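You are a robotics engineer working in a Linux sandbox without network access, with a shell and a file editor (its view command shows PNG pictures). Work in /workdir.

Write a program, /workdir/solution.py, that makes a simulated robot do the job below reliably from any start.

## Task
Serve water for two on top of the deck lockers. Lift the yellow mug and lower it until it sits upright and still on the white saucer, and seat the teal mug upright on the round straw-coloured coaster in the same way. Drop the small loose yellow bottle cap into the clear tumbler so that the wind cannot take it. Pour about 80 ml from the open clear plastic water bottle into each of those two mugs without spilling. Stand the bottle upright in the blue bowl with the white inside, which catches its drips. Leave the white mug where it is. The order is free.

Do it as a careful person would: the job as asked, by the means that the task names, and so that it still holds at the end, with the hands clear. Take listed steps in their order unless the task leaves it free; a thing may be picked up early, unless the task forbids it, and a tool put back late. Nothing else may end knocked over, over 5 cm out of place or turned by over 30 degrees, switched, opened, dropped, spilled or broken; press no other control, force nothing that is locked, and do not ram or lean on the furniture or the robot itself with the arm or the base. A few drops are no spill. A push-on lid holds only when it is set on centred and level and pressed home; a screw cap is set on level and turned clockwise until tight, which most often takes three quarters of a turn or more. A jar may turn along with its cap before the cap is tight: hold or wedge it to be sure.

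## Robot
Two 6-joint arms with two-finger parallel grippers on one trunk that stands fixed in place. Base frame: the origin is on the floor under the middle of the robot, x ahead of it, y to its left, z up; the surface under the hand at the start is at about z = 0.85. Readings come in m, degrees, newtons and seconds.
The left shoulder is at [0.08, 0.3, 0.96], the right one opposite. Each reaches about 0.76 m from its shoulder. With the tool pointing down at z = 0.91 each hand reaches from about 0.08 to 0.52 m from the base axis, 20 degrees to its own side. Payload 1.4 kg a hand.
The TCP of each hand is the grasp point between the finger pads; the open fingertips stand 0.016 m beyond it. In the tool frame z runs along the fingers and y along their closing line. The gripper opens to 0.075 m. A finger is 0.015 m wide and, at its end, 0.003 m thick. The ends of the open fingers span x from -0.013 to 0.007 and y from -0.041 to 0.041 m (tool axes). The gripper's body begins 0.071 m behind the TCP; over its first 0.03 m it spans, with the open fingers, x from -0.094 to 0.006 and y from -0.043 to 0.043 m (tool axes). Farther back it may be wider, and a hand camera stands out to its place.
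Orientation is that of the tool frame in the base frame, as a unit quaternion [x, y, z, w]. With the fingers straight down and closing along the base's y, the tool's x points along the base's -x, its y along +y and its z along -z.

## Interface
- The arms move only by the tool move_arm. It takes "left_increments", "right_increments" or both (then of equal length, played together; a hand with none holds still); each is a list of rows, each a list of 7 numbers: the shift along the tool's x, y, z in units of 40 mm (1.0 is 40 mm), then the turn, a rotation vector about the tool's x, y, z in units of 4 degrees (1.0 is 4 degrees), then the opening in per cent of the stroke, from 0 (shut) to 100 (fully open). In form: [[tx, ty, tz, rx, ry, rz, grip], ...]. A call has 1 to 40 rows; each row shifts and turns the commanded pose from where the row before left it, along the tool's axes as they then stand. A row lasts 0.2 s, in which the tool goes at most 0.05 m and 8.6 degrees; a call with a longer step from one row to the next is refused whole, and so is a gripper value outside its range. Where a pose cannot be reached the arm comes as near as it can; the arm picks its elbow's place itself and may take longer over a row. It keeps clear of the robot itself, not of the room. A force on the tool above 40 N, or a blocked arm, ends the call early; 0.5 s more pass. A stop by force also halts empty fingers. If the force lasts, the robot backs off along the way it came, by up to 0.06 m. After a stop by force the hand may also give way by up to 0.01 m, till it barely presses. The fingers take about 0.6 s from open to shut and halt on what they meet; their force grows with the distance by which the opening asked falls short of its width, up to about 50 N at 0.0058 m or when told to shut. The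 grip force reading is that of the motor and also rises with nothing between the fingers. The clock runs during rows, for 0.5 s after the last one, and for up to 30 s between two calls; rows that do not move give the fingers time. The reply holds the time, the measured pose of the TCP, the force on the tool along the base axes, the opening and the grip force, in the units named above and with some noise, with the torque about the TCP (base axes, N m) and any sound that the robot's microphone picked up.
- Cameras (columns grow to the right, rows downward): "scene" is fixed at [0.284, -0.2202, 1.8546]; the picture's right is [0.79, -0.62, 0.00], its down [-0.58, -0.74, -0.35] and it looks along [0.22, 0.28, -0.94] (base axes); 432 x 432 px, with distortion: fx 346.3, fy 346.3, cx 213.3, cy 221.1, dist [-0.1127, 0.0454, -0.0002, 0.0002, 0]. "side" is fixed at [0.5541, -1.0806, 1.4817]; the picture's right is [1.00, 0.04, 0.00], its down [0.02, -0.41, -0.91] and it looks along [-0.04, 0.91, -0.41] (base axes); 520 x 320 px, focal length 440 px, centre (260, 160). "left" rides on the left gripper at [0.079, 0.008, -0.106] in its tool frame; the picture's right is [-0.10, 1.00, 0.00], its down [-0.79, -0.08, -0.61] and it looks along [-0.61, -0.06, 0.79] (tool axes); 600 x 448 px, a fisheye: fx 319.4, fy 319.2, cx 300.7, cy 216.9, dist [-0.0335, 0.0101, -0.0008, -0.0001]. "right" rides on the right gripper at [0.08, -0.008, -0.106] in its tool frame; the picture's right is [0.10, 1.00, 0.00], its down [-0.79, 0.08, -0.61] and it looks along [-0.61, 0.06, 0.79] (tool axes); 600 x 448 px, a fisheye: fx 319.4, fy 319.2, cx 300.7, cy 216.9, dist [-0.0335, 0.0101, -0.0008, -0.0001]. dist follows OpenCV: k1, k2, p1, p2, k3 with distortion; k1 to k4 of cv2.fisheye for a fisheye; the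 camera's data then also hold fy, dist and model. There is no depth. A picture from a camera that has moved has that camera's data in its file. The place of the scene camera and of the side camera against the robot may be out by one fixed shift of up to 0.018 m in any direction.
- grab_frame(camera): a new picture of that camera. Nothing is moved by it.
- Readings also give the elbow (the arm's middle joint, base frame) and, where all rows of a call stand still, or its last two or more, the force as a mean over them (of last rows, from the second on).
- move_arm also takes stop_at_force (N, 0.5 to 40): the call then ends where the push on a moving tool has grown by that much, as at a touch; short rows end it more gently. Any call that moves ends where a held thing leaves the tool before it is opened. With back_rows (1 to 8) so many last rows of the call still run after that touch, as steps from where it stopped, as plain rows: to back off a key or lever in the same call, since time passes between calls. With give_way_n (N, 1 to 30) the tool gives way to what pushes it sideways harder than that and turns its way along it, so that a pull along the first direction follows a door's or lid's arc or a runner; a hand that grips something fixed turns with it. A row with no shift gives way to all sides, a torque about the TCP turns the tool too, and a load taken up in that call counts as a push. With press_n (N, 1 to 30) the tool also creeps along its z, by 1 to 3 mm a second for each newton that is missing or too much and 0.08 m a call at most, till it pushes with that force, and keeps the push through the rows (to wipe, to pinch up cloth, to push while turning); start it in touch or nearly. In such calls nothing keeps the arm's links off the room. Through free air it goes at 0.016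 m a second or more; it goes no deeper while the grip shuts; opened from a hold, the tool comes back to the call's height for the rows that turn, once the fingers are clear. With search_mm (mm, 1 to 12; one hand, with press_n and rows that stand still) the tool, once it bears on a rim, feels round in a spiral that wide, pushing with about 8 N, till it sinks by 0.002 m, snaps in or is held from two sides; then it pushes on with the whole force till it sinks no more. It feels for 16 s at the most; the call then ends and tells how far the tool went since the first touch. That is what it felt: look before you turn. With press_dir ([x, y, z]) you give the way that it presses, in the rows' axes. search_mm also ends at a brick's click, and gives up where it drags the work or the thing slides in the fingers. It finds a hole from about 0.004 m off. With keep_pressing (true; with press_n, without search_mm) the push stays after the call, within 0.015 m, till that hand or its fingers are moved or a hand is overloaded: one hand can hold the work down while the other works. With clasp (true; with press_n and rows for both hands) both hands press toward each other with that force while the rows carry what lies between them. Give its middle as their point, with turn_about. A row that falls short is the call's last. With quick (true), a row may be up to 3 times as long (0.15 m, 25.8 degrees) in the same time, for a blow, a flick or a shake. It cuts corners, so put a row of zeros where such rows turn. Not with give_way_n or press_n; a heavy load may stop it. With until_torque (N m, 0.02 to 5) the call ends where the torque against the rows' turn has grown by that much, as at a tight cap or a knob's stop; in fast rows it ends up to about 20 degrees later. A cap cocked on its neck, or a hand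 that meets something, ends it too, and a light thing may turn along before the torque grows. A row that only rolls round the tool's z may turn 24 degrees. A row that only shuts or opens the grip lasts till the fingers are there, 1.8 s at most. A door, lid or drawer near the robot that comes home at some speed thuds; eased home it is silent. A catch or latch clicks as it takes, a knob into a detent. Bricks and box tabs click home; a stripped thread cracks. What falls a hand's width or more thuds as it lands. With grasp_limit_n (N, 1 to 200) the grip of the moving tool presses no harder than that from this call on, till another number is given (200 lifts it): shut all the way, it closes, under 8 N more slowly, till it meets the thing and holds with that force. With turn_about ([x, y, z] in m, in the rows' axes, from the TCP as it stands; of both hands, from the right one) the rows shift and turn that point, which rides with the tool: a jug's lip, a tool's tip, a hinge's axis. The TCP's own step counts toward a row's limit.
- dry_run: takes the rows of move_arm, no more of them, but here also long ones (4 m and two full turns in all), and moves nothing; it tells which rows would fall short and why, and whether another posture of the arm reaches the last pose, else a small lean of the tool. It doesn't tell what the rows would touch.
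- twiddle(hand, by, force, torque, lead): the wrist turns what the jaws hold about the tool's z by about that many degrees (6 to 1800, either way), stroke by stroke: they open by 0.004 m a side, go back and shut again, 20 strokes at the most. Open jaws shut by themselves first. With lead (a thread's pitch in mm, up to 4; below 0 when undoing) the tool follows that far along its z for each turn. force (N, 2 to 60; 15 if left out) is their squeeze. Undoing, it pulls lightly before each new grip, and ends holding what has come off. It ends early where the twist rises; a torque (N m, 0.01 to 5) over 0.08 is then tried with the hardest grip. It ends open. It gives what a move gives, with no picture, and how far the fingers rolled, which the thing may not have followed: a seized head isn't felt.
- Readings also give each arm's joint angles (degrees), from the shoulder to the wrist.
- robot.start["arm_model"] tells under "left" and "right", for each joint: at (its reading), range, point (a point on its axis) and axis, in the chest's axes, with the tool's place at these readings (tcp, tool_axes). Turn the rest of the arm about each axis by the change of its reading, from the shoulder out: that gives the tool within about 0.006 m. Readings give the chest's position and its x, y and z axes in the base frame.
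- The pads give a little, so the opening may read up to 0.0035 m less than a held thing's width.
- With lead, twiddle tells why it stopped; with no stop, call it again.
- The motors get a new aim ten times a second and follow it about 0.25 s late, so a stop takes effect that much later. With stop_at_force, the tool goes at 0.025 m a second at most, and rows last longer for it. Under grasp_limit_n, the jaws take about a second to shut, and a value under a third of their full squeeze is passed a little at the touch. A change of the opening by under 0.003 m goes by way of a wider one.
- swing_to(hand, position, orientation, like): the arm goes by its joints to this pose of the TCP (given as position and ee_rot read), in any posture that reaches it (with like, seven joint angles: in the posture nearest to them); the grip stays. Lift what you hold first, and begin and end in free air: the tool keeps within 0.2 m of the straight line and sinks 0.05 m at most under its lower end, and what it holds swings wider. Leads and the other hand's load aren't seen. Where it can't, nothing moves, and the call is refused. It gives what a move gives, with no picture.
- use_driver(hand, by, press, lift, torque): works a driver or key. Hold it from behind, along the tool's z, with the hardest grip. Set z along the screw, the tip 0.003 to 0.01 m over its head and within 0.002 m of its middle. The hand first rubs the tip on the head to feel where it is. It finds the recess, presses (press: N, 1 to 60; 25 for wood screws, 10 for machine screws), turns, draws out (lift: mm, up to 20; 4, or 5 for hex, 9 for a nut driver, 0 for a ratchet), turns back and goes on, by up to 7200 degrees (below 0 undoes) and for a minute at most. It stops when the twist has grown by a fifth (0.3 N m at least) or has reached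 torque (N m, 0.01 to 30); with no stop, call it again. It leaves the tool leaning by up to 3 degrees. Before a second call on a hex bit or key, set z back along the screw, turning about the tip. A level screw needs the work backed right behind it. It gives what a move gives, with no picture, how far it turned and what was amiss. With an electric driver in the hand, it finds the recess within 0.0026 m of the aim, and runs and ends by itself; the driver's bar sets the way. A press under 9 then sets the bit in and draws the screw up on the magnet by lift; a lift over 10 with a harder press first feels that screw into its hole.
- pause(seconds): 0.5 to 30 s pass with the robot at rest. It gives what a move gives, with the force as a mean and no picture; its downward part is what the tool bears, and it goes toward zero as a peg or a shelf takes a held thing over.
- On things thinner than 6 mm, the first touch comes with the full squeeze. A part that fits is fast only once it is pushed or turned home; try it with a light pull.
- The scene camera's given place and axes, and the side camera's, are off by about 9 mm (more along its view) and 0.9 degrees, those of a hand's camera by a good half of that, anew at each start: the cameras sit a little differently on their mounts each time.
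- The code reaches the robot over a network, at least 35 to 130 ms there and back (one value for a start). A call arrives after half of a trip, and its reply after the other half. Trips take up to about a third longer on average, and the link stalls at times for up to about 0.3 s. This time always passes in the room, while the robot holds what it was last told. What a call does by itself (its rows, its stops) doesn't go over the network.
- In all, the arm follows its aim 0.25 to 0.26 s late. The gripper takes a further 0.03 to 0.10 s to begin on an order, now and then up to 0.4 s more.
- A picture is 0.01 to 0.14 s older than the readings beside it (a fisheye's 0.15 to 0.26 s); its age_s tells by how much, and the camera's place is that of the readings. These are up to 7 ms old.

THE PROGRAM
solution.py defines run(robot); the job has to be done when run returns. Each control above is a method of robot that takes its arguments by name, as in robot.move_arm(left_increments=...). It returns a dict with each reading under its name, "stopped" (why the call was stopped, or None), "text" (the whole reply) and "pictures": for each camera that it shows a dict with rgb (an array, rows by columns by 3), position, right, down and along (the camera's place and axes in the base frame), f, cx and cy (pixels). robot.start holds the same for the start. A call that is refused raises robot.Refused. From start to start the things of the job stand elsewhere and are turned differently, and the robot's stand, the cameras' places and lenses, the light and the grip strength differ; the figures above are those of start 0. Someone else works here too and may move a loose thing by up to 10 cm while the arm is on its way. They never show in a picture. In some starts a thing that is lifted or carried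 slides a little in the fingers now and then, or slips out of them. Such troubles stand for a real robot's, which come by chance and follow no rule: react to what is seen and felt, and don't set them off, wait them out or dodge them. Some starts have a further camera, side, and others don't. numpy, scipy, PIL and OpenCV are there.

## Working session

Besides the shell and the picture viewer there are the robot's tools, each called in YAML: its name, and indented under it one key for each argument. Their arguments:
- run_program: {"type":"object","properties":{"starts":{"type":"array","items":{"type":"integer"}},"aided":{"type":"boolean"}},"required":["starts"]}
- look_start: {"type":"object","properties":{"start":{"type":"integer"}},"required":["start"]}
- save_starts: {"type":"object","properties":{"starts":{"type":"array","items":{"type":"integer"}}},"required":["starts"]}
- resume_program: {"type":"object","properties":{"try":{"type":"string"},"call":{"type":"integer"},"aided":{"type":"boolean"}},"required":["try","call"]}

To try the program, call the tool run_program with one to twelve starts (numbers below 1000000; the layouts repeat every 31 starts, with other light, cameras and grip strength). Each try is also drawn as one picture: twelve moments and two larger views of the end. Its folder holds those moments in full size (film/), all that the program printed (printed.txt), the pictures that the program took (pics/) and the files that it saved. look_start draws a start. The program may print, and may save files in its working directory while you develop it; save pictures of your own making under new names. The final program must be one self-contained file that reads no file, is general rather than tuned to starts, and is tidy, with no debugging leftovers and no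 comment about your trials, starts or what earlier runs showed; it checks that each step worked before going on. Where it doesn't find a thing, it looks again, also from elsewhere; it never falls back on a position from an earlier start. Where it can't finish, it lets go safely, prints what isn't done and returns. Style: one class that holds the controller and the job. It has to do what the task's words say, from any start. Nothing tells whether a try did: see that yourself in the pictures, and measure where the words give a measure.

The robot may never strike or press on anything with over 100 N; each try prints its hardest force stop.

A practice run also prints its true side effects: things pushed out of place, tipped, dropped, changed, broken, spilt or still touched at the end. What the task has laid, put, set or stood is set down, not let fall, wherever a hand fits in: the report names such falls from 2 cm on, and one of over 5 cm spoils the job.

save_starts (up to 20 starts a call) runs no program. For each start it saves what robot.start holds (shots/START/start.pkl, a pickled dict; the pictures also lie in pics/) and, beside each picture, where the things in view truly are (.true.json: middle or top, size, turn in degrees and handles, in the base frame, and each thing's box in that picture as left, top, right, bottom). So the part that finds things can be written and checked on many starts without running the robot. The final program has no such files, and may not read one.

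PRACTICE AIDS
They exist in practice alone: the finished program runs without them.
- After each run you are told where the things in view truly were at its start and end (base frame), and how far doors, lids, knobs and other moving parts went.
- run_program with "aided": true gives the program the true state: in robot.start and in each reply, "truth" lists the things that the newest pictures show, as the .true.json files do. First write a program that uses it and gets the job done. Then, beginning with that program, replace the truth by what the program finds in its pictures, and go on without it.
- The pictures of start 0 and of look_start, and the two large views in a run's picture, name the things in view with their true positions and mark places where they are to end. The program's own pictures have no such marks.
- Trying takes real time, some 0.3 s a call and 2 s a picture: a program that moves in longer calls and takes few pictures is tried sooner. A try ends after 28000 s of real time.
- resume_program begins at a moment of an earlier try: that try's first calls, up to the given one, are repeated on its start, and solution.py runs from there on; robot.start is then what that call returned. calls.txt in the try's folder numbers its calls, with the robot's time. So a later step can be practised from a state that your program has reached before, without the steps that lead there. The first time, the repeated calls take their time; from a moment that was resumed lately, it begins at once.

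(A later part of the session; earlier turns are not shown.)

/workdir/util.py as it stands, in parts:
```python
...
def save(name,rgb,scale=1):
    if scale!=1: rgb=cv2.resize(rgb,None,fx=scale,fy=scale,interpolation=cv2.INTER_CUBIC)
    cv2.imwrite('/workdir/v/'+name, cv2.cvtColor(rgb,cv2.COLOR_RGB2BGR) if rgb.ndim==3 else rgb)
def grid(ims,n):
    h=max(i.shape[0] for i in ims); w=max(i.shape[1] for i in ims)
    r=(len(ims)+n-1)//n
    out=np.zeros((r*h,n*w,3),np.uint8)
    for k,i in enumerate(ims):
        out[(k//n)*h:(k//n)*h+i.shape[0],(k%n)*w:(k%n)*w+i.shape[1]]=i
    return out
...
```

run_program:
  starts: [1016,1017,1018,1019,1020,1021,1022,1023,1024,1025,1026,1027]

```text
start 1016: the program ran to its end; ended at 498 s after 290 calls; force stops 0; side effects: none; picture: runs/030_start1016/film.png
truly, at the start (base frame, m): mug middle [0.445, 0.044, 0.894], turned -50.0 degrees; woven coaster middle [0.63, -0.047, 0.852], turned -118.0 degrees; lid middle [0.45, 0.363, 0.856], turned 0.0 degrees; deck tumbler middle [0.437, 0.244, 0.896], turned 134.0 degrees; mug middle [0.589, 0.353, 0.894], turned 0.0 degrees; saucer middle [0.637, 0.206, 0.86], turned 102.0 degrees; picnic water bottle middle [0.45, -0.091, 0.956], turned -76.0 degrees; bowl middle [0.472, -0.243, 0.879], turned -36.0 degrees; mug middle [0.719, -0.327, 0.894], turned 0.0 degrees; towel locker door middle [0.369, 0.255, 0.47], turned to 0.0 degrees (shut 0.0, open 95.0); deck cloth middle [0.581, -0.621, 0.853]; game locker door middle [0.369, -0.195, 0.47], turned to 0.0 degrees (shut 0.0, open 95.0)
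truly, at the end (base frame, m): mug middle [0.651, -0.054, 0.899], turned -29.0 degrees; woven coaster middle [0.631, -0.047, 0.852], turned -118.0 degrees; deck tumbler middle [0.437, 0.244, 0.896], turned 134.0 degrees; mug middle [0.658, 0.204, 0.9], turned -7.0 degrees; saucer middle [0.637, 0.206, 0.86], turned 101.0 degrees; picnic water bottle middle [0.55, -0.301, 0.963], turned -104.0 degrees; bowl middle [0.547, -0.304, 0.879], turned -38.0 degrees; picnic mat middle [0.579, 0.629, 0.852]; deck cloth middle [0.581, -0.621, 0.853]
truly, parts that move: towel locker door turns from 0 (shut) to 95 (open) degrees: 0 at the start, 0 to 0 on the way, 0 at the end; game locker door turns from 0 (shut) to 95 (open) degrees: 0 at the start, 0 to 0 on the way, 0 at the end
Water is served: 89 ml in the teal mug and 77 ml in the yellow mug.

start 1017: the program ran to its end; ended at 535 s after 326 calls; force stops 0; side effects: none; picture: runs/030_start1017/film.png
truly, at the start (base frame, m): mug middle [0.47, -0.016, 0.894], turned -153.0 degrees; woven coaster middle [0.7, -0.04, 0.852], turned 40.0 degrees; lid middle [0.479, 0.27, 0.856], turned 0.0 degrees; deck tumbler middle [0.449, 0.147, 0.896], turned -14.0 degrees; mug middle [0.672, 0.291, 0.894], turned -131.0 degrees; saucer middle [0.675, 0.124, 0.86], turned -84.0 degrees; picnic water bottle middle [0.643, -0.18, 0.956], turned -56.0 degrees; bowl middle [0.505, -0.302, 0.879], turned -76.0 degrees; picnic mat middle [0.579, 0.579, 0.852]; mug middle [0.748, -0.42, 0.894], turned 0.0 degrees; beaker middle [0.543, -0.295, 0.513], turned -89.0 degrees; deck cloth middle [0.581, -0.671, 0.853]; game locker door middle [0.369, -0.245, 0.47], turned to 0.0 degrees (shut 0.0, open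 95.0); towel locker door middle [0.369, 0.205, 0.47], turned to 0.0 degrees (shut 0.0, open 95.0); steel boule middle [0.546, -0.191, 0.496], turned -90.0 degrees
truly, at the end (base frame, m): mug middle [0.689, -0.027, 0.899], turned 144.0 degrees; woven coaster middle [0.703, -0.038, 0.852], turned 39.0 degrees; lid middle [0.451, 0.146, 0.868], turned -16.0 degrees; deck tumbler middle [0.449, 0.147, 0.896], turned -14.0 degrees; mug middle [0.663, 0.113, 0.9], turned -142.0 degrees; saucer middle [0.675, 0.124, 0.86], turned -84.0 degrees; picnic water bottle middle [0.505, -0.3, 0.963], turned -72.0 degrees; bowl middle [0.505, -0.302, 0.879], turned -76.0 degrees; picnic mat middle [0.579, 0.579, 0.852]; deck cloth middle [0.581, -0.671, 0.853]
truly, parts that move: game locker door turns from 0 (shut) to 95 (open) degrees: 0 at the start, 0 to 0 on the way, 0 at the end; towel locker door turns from 0 (shut) to 95 (open) degrees: 0 at the start, 0 to 0 on the way, 0 at the end
459 s: the bottle does not show where it was let go
Water is served: 81 ml in the teal mug and 79 ml in the yellow mug.

start 1018: the program ran to its end; ended at 754 s after 475 calls; force stops 0; side effects: none; picture: runs/030_start1018/film.png
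truly, at the start (base frame, m): mug middle [0.482, -0.104, 0.894], turned 157.0 degrees; woven coaster middle [0.749, -0.132, 0.852], turned 81.0 degrees; lid middle [0.481, 0.17, 0.856], turned 0.0 degrees; deck tumbler middle [0.438, 0.034, 0.896], turned 2.0 degrees; mug middle [0.649, 0.2, 0.894], turned 4.0 degrees; saucer middle [0.721, 0.02, 0.86], turned -174.0 degrees; picnic water bottle middle [0.677, -0.266, 0.956], turned -45.0 degrees; bowl middle [0.453, -0.487, 0.879], turned 40.0 degrees; picnic mat middle [0.579, 0.479, 0.852]; steel boule middle [0.442, -0.289, 0.496], turned -99.0 degrees; beaker middle [0.442, -0.394, 0.513], turned -90.0 degrees; mug middle [0.75, -0.52, 0.894], turned 0.0 degrees; steel boule middle [0.442, -0.187, 0.496], turned -89.0 degrees; game locker door middle [0.369, -0.345, 0.47], turned to 0.0 degrees (shut 0.0, open 95.0); beaker middle [0.442, -0.501, 0.513], turned -80.0 degrees
truly, at the end (base frame, m): mug middle [0.736, -0.121, 0.899], turned 142.0 degrees; woven coaster middle [0.751, -0.132, 0.852], turned 81.0 degrees; lid middle [0.44, 0.03, 0.868], turned -22.0 degrees; deck tumbler middle [0.438, 0.034, 0.896], turned 2.0 degrees; mug middle [0.74, 0.013, 0.9], turned -23.0 degrees; saucer middle [0.723, 0.022, 0.86], turned -170.0 degrees; picnic water bottle middle [0.45, -0.485, 0.963], turned -162.0 degrees; bowl middle [0.453, -0.487, 0.879], turned 40.0 degrees; picnic mat middle [0.579, 0.479, 0.852]
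truly, parts that move: game locker door turns from 0 (shut) to 95 (open) degrees: 0 at the start, 0 to 0 on the way, 0 at the end; towel locker door turns from 0 (shut) to 95 (open) degrees: 0 at the start, 0 to 0 on the way, 0 at the end
193 s: the bottle does not show where it is believed to be
642 s: the left arm stopped: the yellow mug has slipped out
Water is served: 80 ml in the teal mug and 78 ml in the yellow mug.

start 1019: the program ran to its end; ended at 511 s after 299 calls; force stops 0; side effects: none; picture: runs/030_start1019/film.png
truly, at the start (base frame, m): mug middle [0.494, -0.097, 0.894], turned 92.0 degrees; woven coaster middle [0.615, 0.0, 0.852], turned 0.0 degrees; lid middle [0.465, 0.32, 0.856], turned 0.0 degrees; deck tumbler middle [0.481, 0.12, 0.896], turned -88.0 degrees; mug middle [0.612, 0.342, 0.894], turned 35.0 degrees; saucer middle [0.632, 0.164, 0.86], turned 82.0 degrees; picnic water bottle middle [0.629, -0.108, 0.956], turned -122.0 degrees; bowl middle [0.535, -0.293, 0.879], turned 152.0 degrees; mug middle [0.734, -0.37, 0.894], turned 0.0 degrees; deck cloth middle [0.631, -0.621, 0.853]; picnic mat middle [0.629, 0.629, 0.852]; towel locker door middle [0.419, 0.255, 0.47], turned to 0.0 degrees (shut 0.0, open 95.0); game locker door middle [0.419, -0.195, 0.47], turned to 0.0 degrees (shut 0.0, open 95.0)
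truly, at the end (base frame, m): mug middle [0.628, 0.019, 0.899], turned 63.0 degrees; woven coaster middle [0.617, 0.001, 0.852], turned 0.0 degrees; lid middle [0.483, 0.117, 0.868], turned -26.0 degrees; deck tumbler middle [0.481, 0.12, 0.896], turned -88.0 degrees; mug middle [0.65, 0.153, 0.9], turned -35.0 degrees; saucer middle [0.632, 0.164, 0.86], turned 81.0 degrees; picnic water bottle middle [0.535, -0.291, 0.963], turned -136.0 degrees; bowl middle [0.535, -0.293, 0.879], turned 152.0 degrees
truly, parts that move: towel locker door turns from 0 (shut) to 95 (open) degrees: 0 at the start, 0 to 0 on the way, 0 at the end; game locker door turns from 0 (shut) to 95 (open) degrees: 0 at the start, 0 to 0 on the way, 0 at the end
Water is served: 84 ml in the teal mug and 77 ml in the yellow mug.

start 1020: the program ran to its end; ended at 522 s after 318 calls; force stops 0; side effects: none; picture: runs/030_start1020/film.png
truly, at the start (base frame, m): mug middle [0.449, -0.003, 0.894], turned -33.0 degrees; woven coaster middle [0.632, 0.0, 0.852], turned 0.0 degrees; lid middle [0.482, 0.32, 0.856], turned 0.0 degrees; deck tumbler middle [0.451, 0.234, 0.896], turned 110.0 degrees; mug middle [0.692, 0.333, 0.894], turned -175.0 degrees; saucer middle [0.678, 0.145, 0.86], turned 91.0 degrees; picnic water bottle middle [0.649, -0.125, 0.956], turned -153.0 degrees; bowl middle [0.549, -0.295, 0.879], turned -8.0 degrees; mug middle [0.751, -0.37, 0.894], turned 0.0 degrees; deck cloth middle [0.581, -0.621, 0.853]; beaker middle [0.543, -0.245, 0.513], turned -89.0 degrees; towel locker door middle [0.369, 0.255, 0.47], turned to 0.0 degrees (shut 0.0, open 95.0); picnic mat middle [0.579, 0.629, 0.852]; game locker door middle [0.369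, -0.195, 0.47], turned to 0.0 degrees (shut 0.0, open 95.0); steel boule middle [0.546, -0.141, 0.496], turned -90.0 degrees
truly, at the end (base frame, m): mug middle [0.647, -0.014, 0.899], turned -47.0 degrees; woven coaster middle [0.634, 0.001, 0.852], turned 0.0 degrees; lid middle [0.45, 0.234, 0.868], turned 57.0 degrees; deck tumbler middle [0.451, 0.234, 0.896], turned 110.0 degrees; mug middle [0.661, 0.143, 0.9], turned -172.0 degrees; saucer middle [0.678, 0.145, 0.86], turned 90.0 degrees; picnic water bottle middle [0.549, -0.293, 0.963], turned -169.0 degrees; bowl middle [0.549, -0.295, 0.879], turned -8.0 degrees; picnic mat middle [0.579, 0.629, 0.852]; deck cloth middle [0.581, -0.621, 0.853]
truly, parts that move: towel locker door turns from 0 (shut) to 95 (open) degrees: 0 at the start, 0 to 0 on the way, 0 at the end; game locker door turns from 0 (shut) to 95 (open) degrees: 0 at the start, 0 to 0 on the way, 0 at the end
Water is served: 80 ml in the teal mug and 82 ml in the yellow mug.

start 1021: the program ran to its end; ended at 527 s after 327 calls; force stops 0; side effects: none; picture: runs/030_start1021/film.png
truly, at the start (base frame, m): mug middle [0.436, 0.049, 0.894], turned -143.0 degrees; woven coaster middle [0.651, -0.008, 0.852], turned -173.0 degrees; lid middle [0.45, 0.348, 0.856], turned 0.0 degrees; deck tumbler middle [0.447, 0.272, 0.896], turned 168.0 degrees; mug middle [0.589, 0.338, 0.894], turned 0.0 degrees; saucer middle [0.623, 0.187, 0.86], turned 115.0 degrees; picnic water bottle middle [0.515, -0.121, 0.956], turned -106.0 degrees; bowl middle [0.53, -0.29, 0.879], turned 35.0 degrees; mug middle [0.719, -0.342, 0.894], turned 0.0 degrees; deck cloth middle [0.581, -0.621, 0.853]; beaker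 middle [0.543, -0.245, 0.513], turned -89.0 degrees; towel locker door middle [0.369, 0.255, 0.47], turned to 0.0 degrees (shut 0.0, open 95.0); picnic mat middle [0.579, 0.629, 0.852]; game locker door middle [0.369, -0.195, 0.47], turned to 0.0 degrees (shut 0.0, open 95.0)
truly, at the end (base frame, m): mug middle [0.64, -0.019, 0.899], turned -146.0 degrees; woven coaster middle [0.654, -0.008, 0.852], turned -173.0 degrees; lid middle [0.447, 0.271, 0.868], turned 58.0 degrees; deck tumbler middle [0.447, 0.272, 0.896], turned 168.0 degrees; mug middle [0.641, 0.197, 0.9], turned 32.0 degrees; saucer middle [0.623, 0.187, 0.86], turned 115.0 degrees; picnic water bottle middle [0.527, -0.294, 0.963], turned -133.0 degrees; bowl middle [0.53, -0.29, 0.879], turned 35.0 degrees; deck cloth middle [0.581, -0.621, 0.853]; picnic mat middle [0.579, 0.629, 0.852]
truly, parts that move: towel locker door turns from 0 (shut) to 95 (open) degrees: 0 at the start, 0 to 0 on the way, 0 at the end; game locker door turns from 0 (shut) to 95 (open) degrees: 0 at the start, 0 to 0 on the way, 0 at the end
Water is served: 78 ml in the teal mug and 75 ml in the yellow mug.

start 1022: the program ran to its end; ended at 503 s after 304 calls; force stops 0; side effects: none; picture: runs/030_start1022/film.png
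truly, at the start (base frame, m): mug middle [0.458, -0.048, 0.894], turned -94.0 degrees; woven coaster middle [0.672, -0.05, 0.852], turned 111.0 degrees; lid middle [0.474, 0.27, 0.856], turned 0.0 degrees; deck tumbler middle [0.445, 0.176, 0.896], turned 164.0 degrees; mug middle [0.675, 0.264, 0.894], turned -128.0 degrees; saucer middle [0.624, 0.1, 0.86], turned 0.0 degrees; picnic water bottle middle [0.652, -0.191, 0.956], turned 161.0 degrees; bowl middle [0.498, -0.326, 0.879], turned -51.0 degrees; picnic mat middle [0.579, 0.579, 0.852]; game locker door middle [0.369, -0.245, 0.47], turned to 0.0 degrees (shut 0.0, open 95.0); towel locker door middle [0.369, 0.205, 0.47], turned to 0.0 degrees (shut 0.0, open 95.0); mug middle [0.743, -0.42, 0.894], turned 0.0 degrees
truly, at the end (base frame, m): mug middle [0.667, -0.069, 0.899], turned -104.0 degrees; woven coaster middle [0.672, -0.05, 0.852], turned 111.0 degrees; lid middle [0.448, 0.172, 0.868], turned -59.0 degrees; deck tumbler middle [0.445, 0.176, 0.896], turned 164.0 degrees; mug middle [0.61, 0.091, 0.9], turned -153.0 degrees; saucer middle [0.624, 0.1, 0.86], turned 0.0 degrees; picnic water bottle middle [0.499, -0.325, 0.963], turned 150.0 degrees; bowl middle [0.498, -0.326, 0.879], turned -52.0 degrees; picnic mat middle [0.579, 0.579, 0.852]; deck cloth middle [0.581, -0.671, 0.853]
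truly, parts that move: game locker door turns from 0 (shut) to 95 (open) degrees: 0 at the start, 0 to 0 on the way, 0 at the end; towel locker door turns from 0 (shut) to 95 (open) degrees: 0 at the start, 0 to 0 on the way, 0 at the end
Water is served: 76 ml in the teal mug and 75 ml in the yellow mug.

start 1023: the program ran to its end; ended at 490 s after 313 calls; force stops 0; side effects: none; picture: runs/030_start1023/film.png
truly, at the start (base frame, m): mug middle [0.423, 0.082, 0.894], turned 3.0 degrees; woven coaster middle [0.632, -0.032, 0.852], turned -5.0 degrees; lid middle [0.45, 0.354, 0.856], turned 0.0 degrees; deck tumbler middle [0.444, 0.228, 0.896], turned -92.0 degrees; mug middle [0.555, 0.338, 0.894], turned -84.0 degrees; saucer middle [0.692, 0.228, 0.86], turned -95.0 degrees; picnic water bottle middle [0.508, -0.164, 0.956], turned -52.0 degrees; bowl middle [0.669, -0.211, 0.879], turned -90.0 degrees; mug middle [0.719, -0.336, 0.894], turned 0.0 degrees; deck cloth middle [0.581, -0.621, 0.853]; beaker middle [0.543, -0.245, 0.513], turned -89.0 degrees; towel locker door middle [0.369, 0.255, 0.47], turned to 0.0 degrees (shut 0.0, open 95.0); picnic mat middle [0.579, 0.629, 0.852]; game locker door middle [0.369, -0.195, 0.47], turned to 0.0 degrees (shut 0.0, open 95.0); steel boule middle [0.546, -0.141, 0.496], turned -90.0 degrees
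truly, at the end (base frame, m): mug middle [0.654, -0.039, 0.899], turned -21.0 degrees; woven coaster middle [0.634, -0.031, 0.852], turned -5.0 degrees; lid middle [0.446, 0.228, 0.868], turned -14.0 degrees; deck tumbler middle [0.444, 0.228, 0.896], turned -92.0 degrees; mug middle [0.686, 0.211, 0.9], turned -103.0 degrees; saucer middle [0.692, 0.228, 0.86], turned -95.0 degrees; picnic water bottle middle [0.668, -0.21, 0.963], turned -63.0 degrees; bowl middle [0.669, -0.211, 0.879], turned -90.0 degrees; picnic mat middle [0.579, 0.629, 0.852]; deck cloth middle [0.581, -0.621, 0.853]
truly, parts that move: towel locker door turns from 0 (shut) to 95 (open) degrees: 0 at the start, 0 to 0 on the way, 0 at the end; game locker door turns from 0 (shut) to 95 (open) degrees: 0 at the start, 0 to 0 on the way, 0 at the end
Water is served: 76 ml in the teal mug and 76 ml in the yellow mug.

start 1024: the program ran to its end; ended at 709 s after 447 calls; force stops 0; side effects: none; picture: runs/030_start1024/film.png
truly, at the start (base frame, m): mug middle [0.521, -0.006, 0.894], turned -67.0 degrees; woven coaster middle [0.739, -0.086, 0.852], turned 33.0 degrees; lid middle [0.481, 0.27, 0.856], turned 0.0 degrees; deck tumbler middle [0.506, 0.153, 0.896], turned 103.0 degrees; mug middle [0.641, 0.26, 0.894], turned -16.0 degrees; saucer middle [0.702, 0.095, 0.86], turned 16.0 degrees; picnic water bottle middle [0.469, -0.151, 0.956], turned 111.0 degrees; bowl middle [0.486, -0.289, 0.879], turned 89.0 degrees; picnic mat middle [0.579, 0.579, 0.852]; game locker door middle [0.369, -0.245, 0.47], turned to 0.0 degrees (shut 0.0, open 95.0); towel locker door middle [0.369, 0.205, 0.47], turned to 0.0 degrees (shut 0.0, open 95.0)
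truly, at the end (base frame, m): mug middle [0.739, -0.098, 0.899], turned -143.0 degrees; woven coaster middle [0.748, -0.083, 0.852], turned 34.0 degrees; lid middle [0.508, 0.152, 0.868], turned -25.0 degrees; deck tumbler middle [0.506, 0.153, 0.896], turned 103.0 degrees; mug middle [0.714, 0.078, 0.9], turned -55.0 degrees; saucer middle [0.702, 0.095, 0.86], turned 16.0 degrees; picnic water bottle middle [0.433, -0.317, 0.959], turned 81.0 degrees; bowl middle [0.486, -0.289, 0.879], turned 89.0 degrees; picnic mat middle [0.579, 0.579, 0.852]; deck cloth middle [0.581, -0.671, 0.853]
truly, parts that move: game locker door turns from 0 (shut) to 95 (open) degrees: 0 at the start, 0 to 0 on the way, 0 at the end; towel locker door turns from 0 (shut) to 95 (open) degrees: 0 at the start, 0 to 0 on the way, 0 at the end
467 s: there is no way to set the teal mug down there
609 s: no grasp suits the bottle
618 s: no grasp suits the bottle
634 s: no grasp suits the bottle
660 s: no grasp suits the bottle
669 s: no grasp suits the bottle
685 s: no grasp suits the bottle
Not done: the bottle is not on or in the bowl

start 1025: the program ran to its end; ended at 460 s after 276 calls; force stops 0; side effects: none; picture: runs/030_start1025/film.png
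truly, at the start (base frame, m): mug middle [0.43, -0.053, 0.894], turned -2.0 degrees; woven coaster middle [0.662, -0.045, 0.852], turned 168.0 degrees; lid middle [0.412, 0.27, 0.856], turned 0.0 degrees; deck tumbler middle [0.413, 0.047, 0.896], turned 0.0 degrees; mug middle [0.553, 0.272, 0.894], turned -26.0 degrees; saucer middle [0.562, 0.1, 0.86], turned 0.0 degrees; picnic water bottle middle [0.551, -0.191, 0.956], turned 87.0 degrees; bowl middle [0.497, -0.323, 0.879], turned -75.0 degrees; picnic mat middle [0.579, 0.579, 0.852]; mug middle [0.681, -0.42, 0.894], turned 0.0 degrees; game locker door middle [0.369, -0.245, 0.47], turned to 0.0 degrees (shut 0.0, open 95.0); towel locker door middle [0.369, 0.205, 0.47], turned to 0.0 degrees (shut 0.0, open 95.0)
truly, at the end (base frame, m): mug middle [0.679, -0.051, 0.899], turned -17.0 degrees; woven coaster middle [0.661, -0.046, 0.852], turned 168.0 degrees; lid middle [0.415, 0.045, 0.868], turned -34.0 degrees; deck tumbler middle [0.413, 0.047, 0.896], turned 0.0 degrees; mug middle [0.575, 0.089, 0.9], turned -39.0 degrees; saucer middle [0.562, 0.1, 0.86], turned 0.0 degrees; picnic water bottle middle [0.501, -0.324, 0.963], turned 72.0 degrees; bowl middle [0.497, -0.323, 0.879], turned -75.0 degrees; picnic mat middle [0.579, 0.579, 0.852]
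truly, parts that move: game locker door turns from 0 (shut) to 95 (open) degrees: 0 at the start, 0 to 0 on the way, 0 at the end; towel locker door turns from 0 (shut) to 95 (open) degrees: 0 at the start, 0 to 0 on the way, 0 at the end
Not done: the teal mug holds 174 ml

start 1026: the program ran to its end; ended at 507 s after 305 calls; force stops 0; side effects: none; picture: runs/030_start1026/film.png
truly, at the start (base frame, m): mug middle [0.469, 0.057, 0.894], turned 83.0 degrees; woven coaster middle [0.649, -0.092, 0.852], turned 178.0 degrees; lid middle [0.461, 0.32, 0.856], turned 0.0 degrees; deck tumbler middle [0.48, 0.192, 0.896], turned 172.0 degrees; mug middle [0.607, 0.331, 0.894], turned -43.0 degrees; saucer middle [0.639, 0.118, 0.86], turned -17.0 degrees; picnic water bottle middle [0.48, -0.084, 0.956], turned 180.0 degrees; bowl middle [0.564, -0.36, 0.879], turned 21.0 degrees; mug middle [0.73, -0.37, 0.894], turned 0.0 degrees; deck cloth middle [0.631, -0.621, 0.853]; picnic mat middle [0.629, 0.629, 0.852]; towel locker door middle [0.419, 0.255, 0.47], turned to 0.0 degrees (shut 0.0, open 95.0); game locker door middle [0.419, -0.195, 0.47], turned to 0.0 degrees (shut 0.0, open 95.0)
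truly, at the end (base frame, m): mug middle [0.655, -0.069, 0.899], turned 84.0 degrees; woven coaster middle [0.649, -0.092, 0.852], turned 177.0 degrees; lid middle [0.481, 0.192, 0.868], turned -21.0 degrees; deck tumbler middle [0.48, 0.192, 0.896], turned 172.0 degrees; mug middle [0.652, 0.105, 0.9], turned -50.0 degrees; saucer middle [0.639, 0.118, 0.86], turned -17.0 degrees; picnic water bottle middle [0.564, -0.358, 0.963], turned 140.0 degrees; bowl middle [0.564, -0.36, 0.879], turned 21.0 degrees
truly, parts that move: towel locker door turns from 0 (shut) to 95 (open) degrees: 0 at the start, 0 to 0 on the way, 0 at the end; game locker door turns from 0 (shut) to 95 (open) degrees: 0 at the start, 0 to 0 on the way, 0 at the end
Water is served: 79 ml in the teal mug and 90 ml in the yellow mug.

start 1027: the program ran to its end; ended at 520 s after 314 calls; force stops 0; side effects: none; picture: runs/030_start1027/film.png
truly, at the start (base frame, m): mug middle [0.483, -0.003, 0.894], turned 142.0 degrees; woven coaster middle [0.708, 0.003, 0.852], turned 75.0 degrees; lid middle [0.468, 0.32, 0.856], turned 0.0 degrees; deck tumbler middle [0.492, 0.171, 0.896], turned -163.0 degrees; mug middle [0.602, 0.338, 0.894], turned -73.0 degrees; saucer middle [0.708, 0.162, 0.86], turned 96.0 degrees; picnic water bottle middle [0.547, -0.14, 0.956], turned 177.0 degrees; bowl middle [0.562, -0.348, 0.879], turned -33.0 degrees; mug middle [0.737, -0.37, 0.894], turned 0.0 degrees; deck cloth middle [0.631, -0.621, 0.853]; picnic mat middle [0.629, 0.629, 0.852]; towel locker door middle [0.419, 0.255, 0.47], turned to 0.0 degrees (shut 0.0, open 95.0); game locker door middle [0.419, -0.195, 0.47], turned to 0.0 degrees (shut 0.0,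 open 95.0)
truly, at the end (base frame, m): mug middle [0.694, 0.013, 0.899], turned 113.0 degrees; woven coaster middle [0.707, 0.002, 0.852], turned 75.0 degrees; lid middle [0.494, 0.171, 0.868], turned -23.0 degrees; deck tumbler middle [0.492, 0.171, 0.896], turned -163.0 degrees; mug middle [0.713, 0.143, 0.9], turned -89.0 degrees; saucer middle [0.708, 0.162, 0.86], turned 96.0 degrees; picnic water bottle middle [0.564, -0.344, 0.964], turned 157.0 degrees; bowl middle [0.562, -0.348, 0.879], turned -33.0 degrees
truly, parts that move: towel locker door turns from 0 (shut) to 95 (open) degrees: 0 at the start, 0 to 0 on the way, 0 at the end; game locker door turns from 0 (shut) to 95 (open) degrees: 0 at the start, 0 to 0 on the way, 0 at the end
Water is served: 82 ml in the teal mug and 80 ml in the yellow mug.
```

View /workdir/runs/030_start1024/film.png

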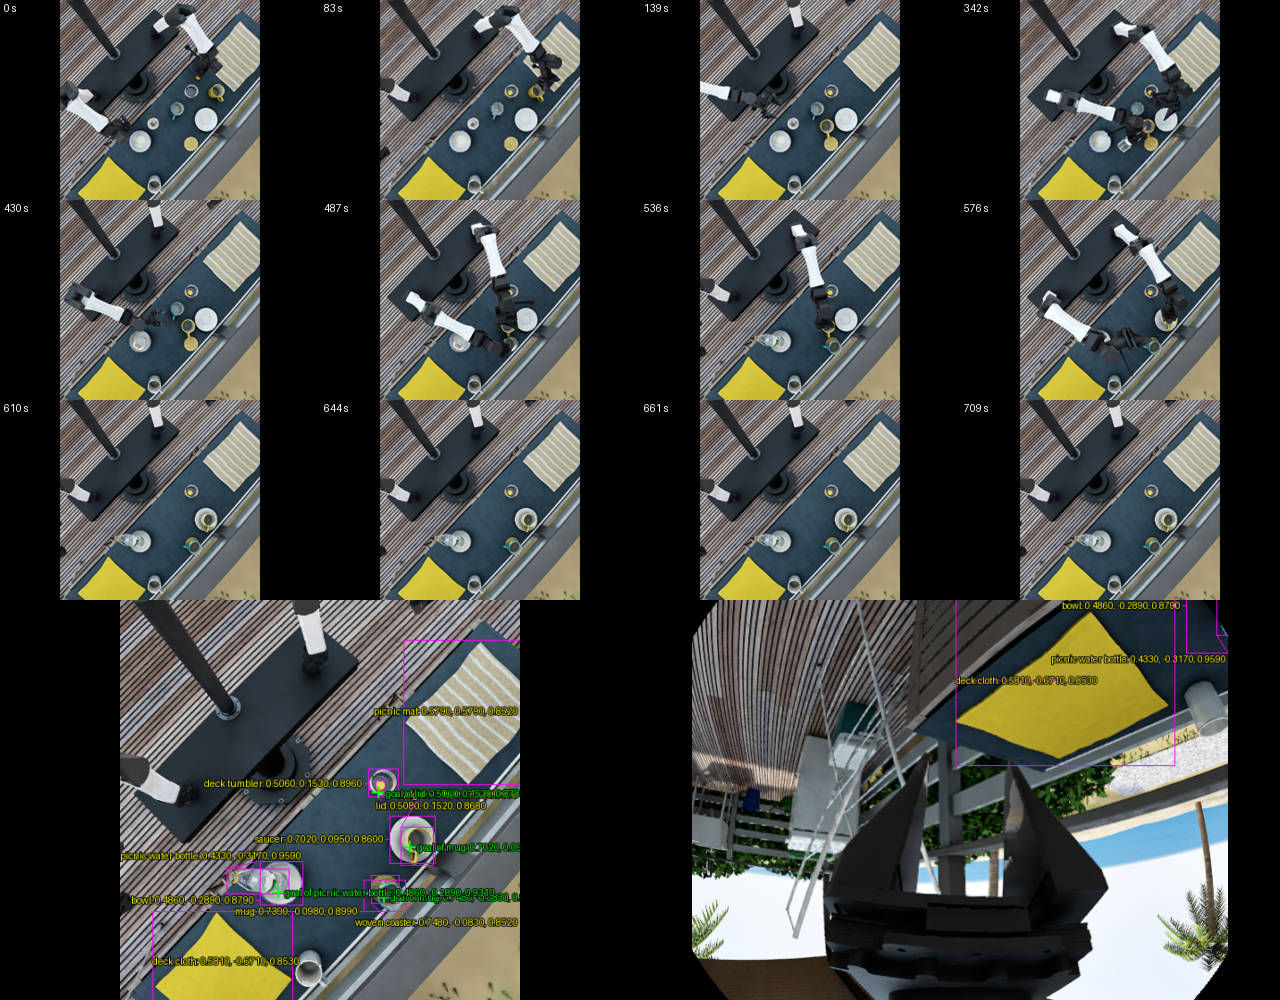

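```bash
cd /workdir; ls runs/030_start1024; ls runs/030_start1024/pics | grep png | tr '\n' ' ' | sed 's/.png//g'; echo; cat runs/030_start1024/pics/$(ls runs/030_start1024/pics | grep left.json | tail -1) | tr -d ' \n' | cut -c1-600; echo; awk '$2>370 && $2<470 {printf "%s:%s%s ", $1,$2,substr($4,1,1)}' runs/030_start1024/calls.txt; echo; awk '$2>180 && $2<400 {printf "%s:%s%s ", $1,$2,substr($4,1,1)}' runs/030_start1025/calls.txt; ls runs/030_start1025/pics | grep -c png
```

```text
calls.txt
film
film.png
pics
printed.txt
solution.py
000_left 000_right 000_scene 000_side 004_left 009_right 012_scene 013_side 017_left 018_right 022_left 023_scene 025_left 030_left 036_left 038_left 040_scene 042_left 052_left 053_scene 055_left 056_scene 058_left 063_left 071_left 077_left 078_scene 080_left 081_scene 082_right 084_left 085_scene 086_right 092_left 093_scene 094_right 100_left 101_scene 102_right 103_side 107_right 108_scene 109_side 111_right 116_right 119_right 123_right 124_scene 125_right 130_left 131_right 135_right 136_left 142_right 143_left 147_left 151_left 152_right 156_left 157_right 161_left 162_right 166_left 167_right 171_left 172_right 175_left 176_right 180_left 181_right 184_left 185_right 189_scene 190_right 194_left 195_right 200_right 201_left 203_right 204_left 206_left 210_left 211_right 214_left 215_right 219_left 220_right 221_scene 222_side 226_right 227_left 228_scene 229_side 233_right 234_left 235_scene 236_side 240_left 241_right 242_scene 243_side 246_left 247_right 248_scene 249_side 253_right 254_scene 255_side 257_right 258_scene 259_left 260_side 265_right 266_scene 267_left 268_side 271_right 274_right 275_scene 276_left 277_side 280_right 281_scene 283_right 288_right 296_right 302_right 303_scene 304_side 306_right 307_scene 308_left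 309_side 311_scene 312_side 314_left 315_right 316_scene 317_side 319_right 320_scene 322_right 323_scene 324_left 326_right 327_scene 328_left 332_right 333_scene 334_left 338_right 339_scene 340_left 347_right 348_scene 349_left 357_right 358_scene 359_left 362_left 363_scene 364_side 366_left 367_scene 368_side 373_left 374_scene 375_side 380_left 381_scene 382_side 388_left 389_scene 390_side 392_left 393_scene 394_right 395_side 397_left 398_scene 399_right 400_side 406_left 407_scene 408_right 409_side 414_left 415_scene 416_right 417_side 420_scene 421_side 422_scene 423_side 426_left 427_right 428_scene 429_side 432_scene 433_side 436_left 437_right 438_scene 439_side 442_scene 443_side 446_left 447_right 448_scene 449_side 452_scene 453_side 454_scene 455_side 458_left 459_right 462_scene 463_side 466_left 467_right 470_scene 471_side 474_left 475_right 478_scene 479_side 
{"position":[0.242,0.2758,1.184],"right":[0.2531,0.9668,0.0351],"down":[0.4452,-0.1486,0.883],"along":[0.859,-0.2078,-0.468],"f":319.4,"cx":300.7,"cy":216.9,"fy":319.2,"dist":[-0.0335,0.0101,-0.0008,-0.0001],"model":"fisheye","age_s":0.187}

211:370.3g 212:370.7g 213:380.1m 214:381.2m 215:381.3g 216:381.4g 217:382.1g 218:382.4g 219:388.7m 220:391.2m 221:394.1m 222:394.2g 223:394.4g 224:395.0g 225:397.9m 226:398.1g 227:398.2g 228:398.3g 229:399.3g 230:401.5m 231:402.8m 232:405.6m 233:406.6m 234:406.7g 235:406.9g 236:407.0g 237:407.8g 238:410.0m 239:413.1m 240:413.2g 241:415.1m 242:417.9m 243:418.1g 244:418.2g 245:418.3g 246:418.9g 247:426.3m 248:429.5m 249:429.6g 250:429.8g 251:432.0m 252:432.1g 253:433.7m 254:434.7m 255:436.4m 256:437.4m 257:437.5g 258:439.2m 259:440.3m 260:441.3m 261:442.3m 262:444.5m 263:447.2m 264:448.2m 265:448.3g 266:450.2m 267:451.2m 268:457.4m 269:463.5m 270:463.6g 271:463.7g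 272:464.4g 273:467.3m 274:467.4g 275:467.6g 276:467.7g 277:468.5g 
127:181.5m 128:185.3m 129:185.4g 130:185.4g 131:187.7m 132:187.8g 133:189.3m 134:191.3m 135:191.4g 136:193.6m 137:194.6m 138:197.2m 139:197.3g 140:200.0m 141:201.0m 142:201.1g 143:202.8m 144:203.8m 145:206.1m 146:206.1g 147:206.2g 148:209.2m 149:216.0m 150:216.1g 151:216.2g 152:222.0m 153:223.0m 154:224.0m 155:224.1g 156:224.2g 157:225.8m 158:226.8m 159:227.8m 160:228.8m 161:228.9g 162:228.9g 163:230.6m 164:231.6m 165:232.6m 166:232.7g 167:241.3m 168:243.7m 169:243.8g 170:243.9g 171:252.9m 172:255.3m 173:255.4g 174:255.5g 175:264.7m 176:267.1m 177:267.2g 178:267.4g 179:276.5m 180:278.9m 181:278.9g 182:279.0g 183:288.1m 184:290.5m 185:290.6g 186:290.7g 187:299.8m 188:302.2m 189:302.2g 190:302.3g 191:311.4m 192:313.8m 193:313.9g 194:314.0g 195:319.8m 196:326.7m 197:329.2m 198:329.2g 199:329.3g 200:332.1m 201:333.1m 202:339.1m 203:339.2g 204:339.3g 205:345.1m 206:346.1m 207:347.1m 208:347.2g 209:347.3g 210:347.8g 211:348.0g 212:349.5m 213:350.5m 214:351.4m 215:352.4m 216:352.5g 217:352.6g 218:354.2m 219:355.2m 220:355.3g 221:363.9m 222:366.3m 223:366.4g 224:366.5g 225:375.6m 226:378.0m 227:378.0g 228:378.1g 229:387.2m 230:389.6m 231:389.6g 232:389.7g 233:398.7m 124
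```

```bash
cd /workdir && ls runs/030_start1024/film | tr '\n' ' '; echo; ls runs/030_start1025/pics | grep png | tr '\n' ' ' | sed 's/.png//g' | cut -c600-; python - <<'E'
import cv2,numpy as np
from util import *
def im(run,n,box=None,s=400):
    a=cv2.imread(f'runs/{run}/pics/{n}.png')[...,::-1]
    if box: a=a[box[1]:box[3],box[0]:box[2]]
    a=np.ascontiguousarray(cv2.resize(a,(s,s*3//4),interpolation=cv2.INTER_CUBIC)); cv2.putText(a,n,(4,14),0,.5,(255,0,0),1); return a
r='030_start1024'
ims=[im(r,n+'_side',(60,20,460,320)) for n in '304 309 312 317 364'.split()]+[im(r,n+'_scene',(50,190,330,400)) for n in '303 307 320 327 333 339 348 358 363'.split()]+[im(r,n) for n in ('349_left','359_left')]
save('a.png',grid(ims,4))
E
```

```text
00_0s.png 01_83s.png 02_139s.png 03_342s.png 04_430s.png 05_487s.png 06_536s.png 07_576s.png 08_610s.png 09_644s.png 10_661s.png 11_709s.png 
t 177_right 178_left 183_right 184_left 188_left 192_left 193_right 197_left 198_right 201_left 202_right 206_left 207_right 210_left 211_right 215_left 216_right 219_left 220_right 225_scene 226_right 230_left 231_right 236_right 237_left 238_scene 239_side 244_right 245_left 248_left 252_left 253_right 256_left 257_right 261_left 262_right 265_left 266_right 270_left 271_right 275_right 276_scene 278_right 279_scene 280_left 281_side 286_right 287_scene 288_left 289_side 293_right 296_right 297_scene 298_left 299_side 302_scene 303_side 304_scene 305_side 306_scene 307_side 
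```

View /workdir/v/a.png

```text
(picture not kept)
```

```bash
cd /workdir && sed -n 18,117p src/e_plan.py; sed -n 146,228p src/e_plan.py
```

```text
    def hand_spheres(self, opening, name=None, load=None):
        """Spheres round a hand and the thing that it carries, in the tool's axes."""
        spheres = [self.both_fingers(FINGER, opening), PALM]
        if name:
            edge = self.heading(np.arange(8) * np.pi / 4) * (BODIES[name][0][0] - 0.008) + 0.01 * UP
            parts = [np.c_[edge, np.full(8, 0.01)]]
            parts += [[(0, 0, z, radius)] for radius, height in BODIES[name]
                      for z in np.arange(height - radius / 2, radius, -0.03)]
            parts = np.concatenate(parts + ([self.handle_spheres(self.handle[name])] if name in self.handle else []))
            spheres.append(np.c_[load[0] + parts[:, :3] @ load[1].T, parts[:, 3]])
        return np.concatenate(spheres)

    def own_spheres(self, hand):
        name = self.held[hand]
        return self.hand_spheres(self.reply[hand + "_width"], name, name and self.load_frame(hand))

    def arm_spheres(self, hand, poses, spheres):
        """The spheres round a whole arm at these poses, in the base frame, and the joints' room."""
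        joints, room = self.joints_for(hand, poses)
        links, radii = self.forward(hand, joints, links=True)
        centres = np.concatenate([poses[..., None, :3] + spheres[:, :3] @ self.axes(poses).swapaxes(-1, -2), links], -2)
        radii = np.broadcast_to(np.r_[spheres[:, 3], radii][:, None], centres.shape[:-1] + (1,))
        return np.concatenate([centres, radii], -1), room

    def obstacles(self, hand=None, skip=(), gone=()):
        """Upright cylinders (x, y, radius, top) and spheres to keep off.  A skipped mug leaves its handle;
        with a hand, the other arm counts too."""
        names = [name for name in self.known if name not in gone]
        cylinders = [(*self.foot(name)[:2], radius, self.foot(name)[2] + height)
                     for name in names if name not in skip for radius, height in BODIES[name]]
        if "bowl" in names and self.misses["bottle"] and "bottle" not in self.known + self.loads():
            cylinders.append((*self.foot("bowl")[:2], 0.05, TOP + 0.22))  # the bottle may stand there unseen
        balls = [self.handle_spheres(self.handle[name]) + np.r_[self.foot(name), 0]
                 for name in names if name in self.handle]
        if hand:
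            other = OTHER[hand]
            balls.append(self.arm_spheres(other, self.true_pose(other), self.own_spheres(other))[0] + [0, 0, 0, 0.01])
        return np.reshape(cylinders, (-1, 4)), np.concatenate(balls + [np.zeros((0, 4))])

    def gaps(self, spheres, obstacles, floor=TOP - 0.005):
        """The least distance of each set of spheres from the obstacles, the floor and the railing; distances
        beyond a hand's width are not told apart."""
        x, y, z, radius = np.ascontiguousarray(np.moveaxis(np.float32(spheres), -1, 0))
        railing = max([0.81] + [self.foot(name)[0] + BODIES[name][0][0] + 0.02 for name in self.known])
        gaps = np.minimum(z - floor, railing - x)
        for cx, cy, size, top in np.float32(obstacles[0]):
            out, over = np.sqrt((x - cx) ** 2 + (y - cy) ** 2) - size, z - top
            apart = np.sqrt(np.maximum(out, 0) ** 2 + np.maximum(over, 0) ** 2)
            gaps = np.minimum(gaps, apart + np.minimum(np.maximum(out, over), 0))
        low, high = (np.array([bound(part) for part in (x, y, z)]) for bound in (np.min, np.max))
        balls = obstacles[1]
        near = np.linalg.norm(balls[:, :3] - balls[:, :3].clip(low, high), axis=-1) < balls[:, 3] + 0.11
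        for cx, cy, cz, size in np.float32(balls[near]):
            gaps = np.minimum(gaps, np.sqrt((x - cx) ** 2 + (y - cy) ** 2 + (z - cz) ** 2) - size)
        return (gaps - radius).min(-1)

    def clearance(self, hand, poses, spheres, obstacles, **floor):
        """How far the arm keeps from everything at each pose; negative too where a pose is out of reach."""
        spheres, room = self.arm_spheres(hand, poses, spheres)
        gaps = self.gaps(spheres, obstacles, **floor)
        return np.where(room > 0, gaps, np.minimum(gaps, 0) + 0.2 * room - 0.005)

    def route(self, hand, start, goal, spheres, obstacles, carrying):
        """Poses along a smooth curve that keeps clear of everything, and keeps low with a load; or None."""

        def curve(bends, count):
            t = np.linspace(0, 1, count)[:, None]
            humps = t * (1 - t) * np.c_[4 * (1 - t) ** 2, 6 * t * (1 - t), 4 * t * t]
            return start + t * (goal - start) + humps @ bends

        def costs(bends):
            poses = curve(bends, 24)
            gaps = self.clearance(hand, poses, spheres, obstacles)
            steps = np.linalg.norm(np.diff(poses, axis=-2) * SCALE, axis=-1)
            danger = np.maximum(wide - gaps, 0) ** 2 + 0.1 * np.maximum(0.006 - gaps, 0)
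            height = carrying * np.maximum(poses[..., 1:, 2] - min(start[2], goal[2]), 0)
            return (steps * (1 + 30 * height) + (steps + 0.004) * 8000 * (danger[..., 1:] + danger[..., :-1])).sum(-1)

        def varied(elite, count, width):
            noise = self.random.standard_normal((count, 3, 6)) + self.random.standard_normal((count, 1, 6))
            bends = elite[np.arange(count) % len(elite)] + width * spread * noise * self.random.random((count, 1, 1))
            return np.concatenate([elite, bends])

        wide, elite = 0.024 if carrying else 0.03, np.zeros((1, 3, 6))
        span = np.clip(np.linalg.norm((goal - start) * SCALE), 0.12, 0.25)
        spread = span * np.array([0.35, 0.35, 0.35, 1.2, 0 if carrying else 1.2, 0])
        for effort in range(4):
            for width in (1 + effort, 1, 0.6, 0.4, 0.25, 0.15) * bool(effort):
                bends = varied(elite, 80 * effort * (1 + (width > 1)), width)
                elite = bends[np.argsort(costs(bends))[:8]]
            poses = curve(elite[0], 80)
            gaps = self.clearance(hand, poses, spheres, obstacles)
            ends = min(gaps[0], gaps[-1]) - 0.003
            if gaps[-1] < -0.004:
                return None
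            if gaps.min() > min((wide, 0.012, 0.009, 0.006)[effort], ends) and (effort or gaps[20:60].min() > wide):
                return poses
        return None

    def farther(self, hand, place, margin):
        """The shift of a pose that tests whether the arm has this much reach to spare."""
        return np.r_[(margin + SHORTFALL) * self.heading(self.bearing(hand, place)), 0, 0, 0]

    def contact_clearance(self, hand, name, foot, grasps, obstacles, margin=0.0):
        """The clearance of grasps on a thing at this foot, from the step back to the hold, with a margin of reach."""
        poses, back = self.grasp_poses(name, foot, grasps)
        room = self.joints_for(hand, poses + self.farther(hand, foot, margin))[1]
        gaps = self.clearance(hand, np.stack([poses, poses + back]), self.hand_spheres(GRIPS[name].opening), obstacles,
                              floor=TOP - (0.022 if name == "cap" else 0.005)).min(0)
        return np.where(room > 0, gaps, np.minimum(gaps, 0) + 0.2 * room - 0.005)

    def goal_clearance(self, hand, name, goal, grasps, turns, obstacles, margin):
        """The same where the thing has been carried to the goal and turned."""
        grasps = grasps + np.multiply.outer(turns, [1, 0, 0])
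        gaps = self.contact_clearance(hand, name, goal, grasps, obstacles, margin)
        if name in self.handle:
            handles = self.handle_spheres(self.handle[name] + turns) + np.r_[goal, 0]
            gaps = np.minimum(gaps, self.gaps(handles, obstacles) + 0.005)
        return gaps

    def plan_grasp(self, name, goal):
        """The best way to take a thing and carry it to the goal, or None."""
        hands = [hand for hand in (["right"] if name == "bottle" else SIDE) if not self.held[hand]]
        for margin in (0.03, 0.018, 0.008, 0.0, -0.004):
            plans = [plan for plan in (self.best_grasp(hand, name, goal, margin) for hand in hands) if plan]
            if plans:
                return max(plans, key=lambda plan: plan.merit - 12 * plan.peak)
        return None

    def best_grasp(self, hand, name, goal, margin):
        """One hand's best grasp with this margin of reach, or None."""
        foot, pitches = self.foot(name), np.array(GRIPS[name].pitches) * DEG
        here = self.obstacles(skip=[name])
        there = self.obstacles(skip=["tumbler"] * (name == "cap"), gone=[name])
        offset = np.array([self.bearing(hand, foot), 0, 0])

        def gaps(draws):
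            grasps = draws[..., :3] + offset
            turns = self.bearing(hand, goal) + draws[..., 3] - grasps[..., 0]
            return np.minimum(self.contact_clearance(hand, name, foot, grasps, here, max(margin, 0.002)),
                              self.goal_clearance(hand, name, goal, grasps, turns, there, margin))

        def merit(draws):
            free = gaps(draws)
            return (120 * np.minimum(free, 0.008) + 25 * np.minimum(free, 0.022) - draws[:, ::3] ** 2 @ [0.15, 0.15]
                    - 2 * np.abs(draws[:, 1] - pitches[1]) - 0.2 * (name == "bottle") * draws[:, 2])

        best, score = self.optimise(merit, [-1.2, pitches[0], -1, -1.2], [1.2, pitches[2], 1, 1.2], 900)
        if gaps(best) < 0:
            return None
        grasp = best[:3] + offset
        start = self.grasp_poses(name, foot, grasp)[0]
        load = (foot - start[:3]) @ self.axes(start), self.axes(start).T
        end = self.carry_poses(load, goal + self.hover_height(name, goal) * UP, self.bearing(hand, goal) + best[3])
        start[2] += self.hover_height(name, foot)
        way = self.route(hand, start, end, self.hand_spheres(0.01, name, load), self.obstacles(gone=[name]), True)
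        return None if way is None else Plan(hand, grasp, score, way[:, 2].max() - start[2])

    def carry_poses(self, load, foot, azimuths, tilts=np.eye(3)):
        """The poses at which a load has its foot there and is upright, with the tool at these azimuths; tilts
        turn it further about the foot."""
        spin = np.asarray(azimuths) - np.arctan2(load[1][2, 1], load[1][2, 0])
        axes = tilts @ self.turn(2, spin) @ load[1].T
        return self.as_pose(foot - axes @ load[0], axes)

    def plan_placing(self, hand, goal):
        """The best stance for setting a hand's load down at the goal, and the clearance there.  A stance is the
        tool's azimuth and a slight lean of the load, which lets the arm reach farther."""
        name, load = self.held[hand], self.load_frame(hand)
        yaws, leans = (grid.ravel() * DEG for grid in np.meshgrid(np.arange(-70, 71, 2), np.arange(0, 9.1, 1.5)))
        azimuths = self.bearing(hand, goal) + yaws
        tilts = self.turn(2, azimuths) @ self.turn(1, -leans) @ self.turn(2, -azimuths)
        poses = self.carry_poses(load, goal + np.outer(BODIES[name][0][0] * np.sin(leans), UP), azimuths, tilts)
        back = self.grasp_poses(name, goal, poses[:, 3:])[1]
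        obstacles = self.obstacles(skip=[SEATS[name][0]] * (name == "cap"))
        gaps = self.clearance(hand, np.stack([poses, poses + back]), self.hand_spheres(GRIPS[name].opening), obstacles)
        room = self.joints_for(hand, poses + self.farther(hand, goal, 0.002))[1]
        poses[:, 2] += self.hover_height(name, goal)
        above = self.clearance(hand, poses, self.own_spheres(hand), obstacles)
        gaps = np.minimum(gaps.min(0), above + 0.003)
        best = np.argmax(np.minimum(gaps, 0.025) + 0.3 * np.minimum(room, 0) - 0.004 * yaws ** 2 - 0.2 * leans)
        return (azimuths[best], tilts[best]), gaps[best]
```

save_starts:
  starts: [1024,1025]

```text
shots/1024: start.pkl, pics/000_scene.true.json, pics/000_right.true.json, pics/000_left.true.json, pics/000_side.true.json
shots/1025: start.pkl, pics/000_scene.true.json, pics/000_right.true.json, pics/000_left.true.json, pics/000_side.true.json
```

```bash
cd /workdir && python - <<'E'
import cv2,numpy as np
from util import *
def im(run,n,box=None,s=320):
    a=cv2.imread(f'runs/{run}/pics/{n}.png')[...,::-1]
    if box: a=a[box[1]:box[3],box[0]:box[2]]
    a=np.ascontiguousarray(cv2.resize(a,(s,s*3//4),interpolation=cv2.INTER_AREA)); cv2.putText(a,n,(4,14),0,.5,(255,0,0),1); return a
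r='030_start1025'
N=[188,201,206,210,215,219]
ims=[im(r,f'{n}_left',(100,0,500,300)) for n in N]+[im(r,f'{n}_right') for n in (183,202,207,211,216,220)]+[im(r,f'{n}_left',(100,0,500,300)) for n in (248,252,256,261,265,270)]+[im(r,f'{n}_right') for n in (244,253,257,262,266,271)]
save('a.png',grid(ims,6))
E
```

```text
(no output)
```

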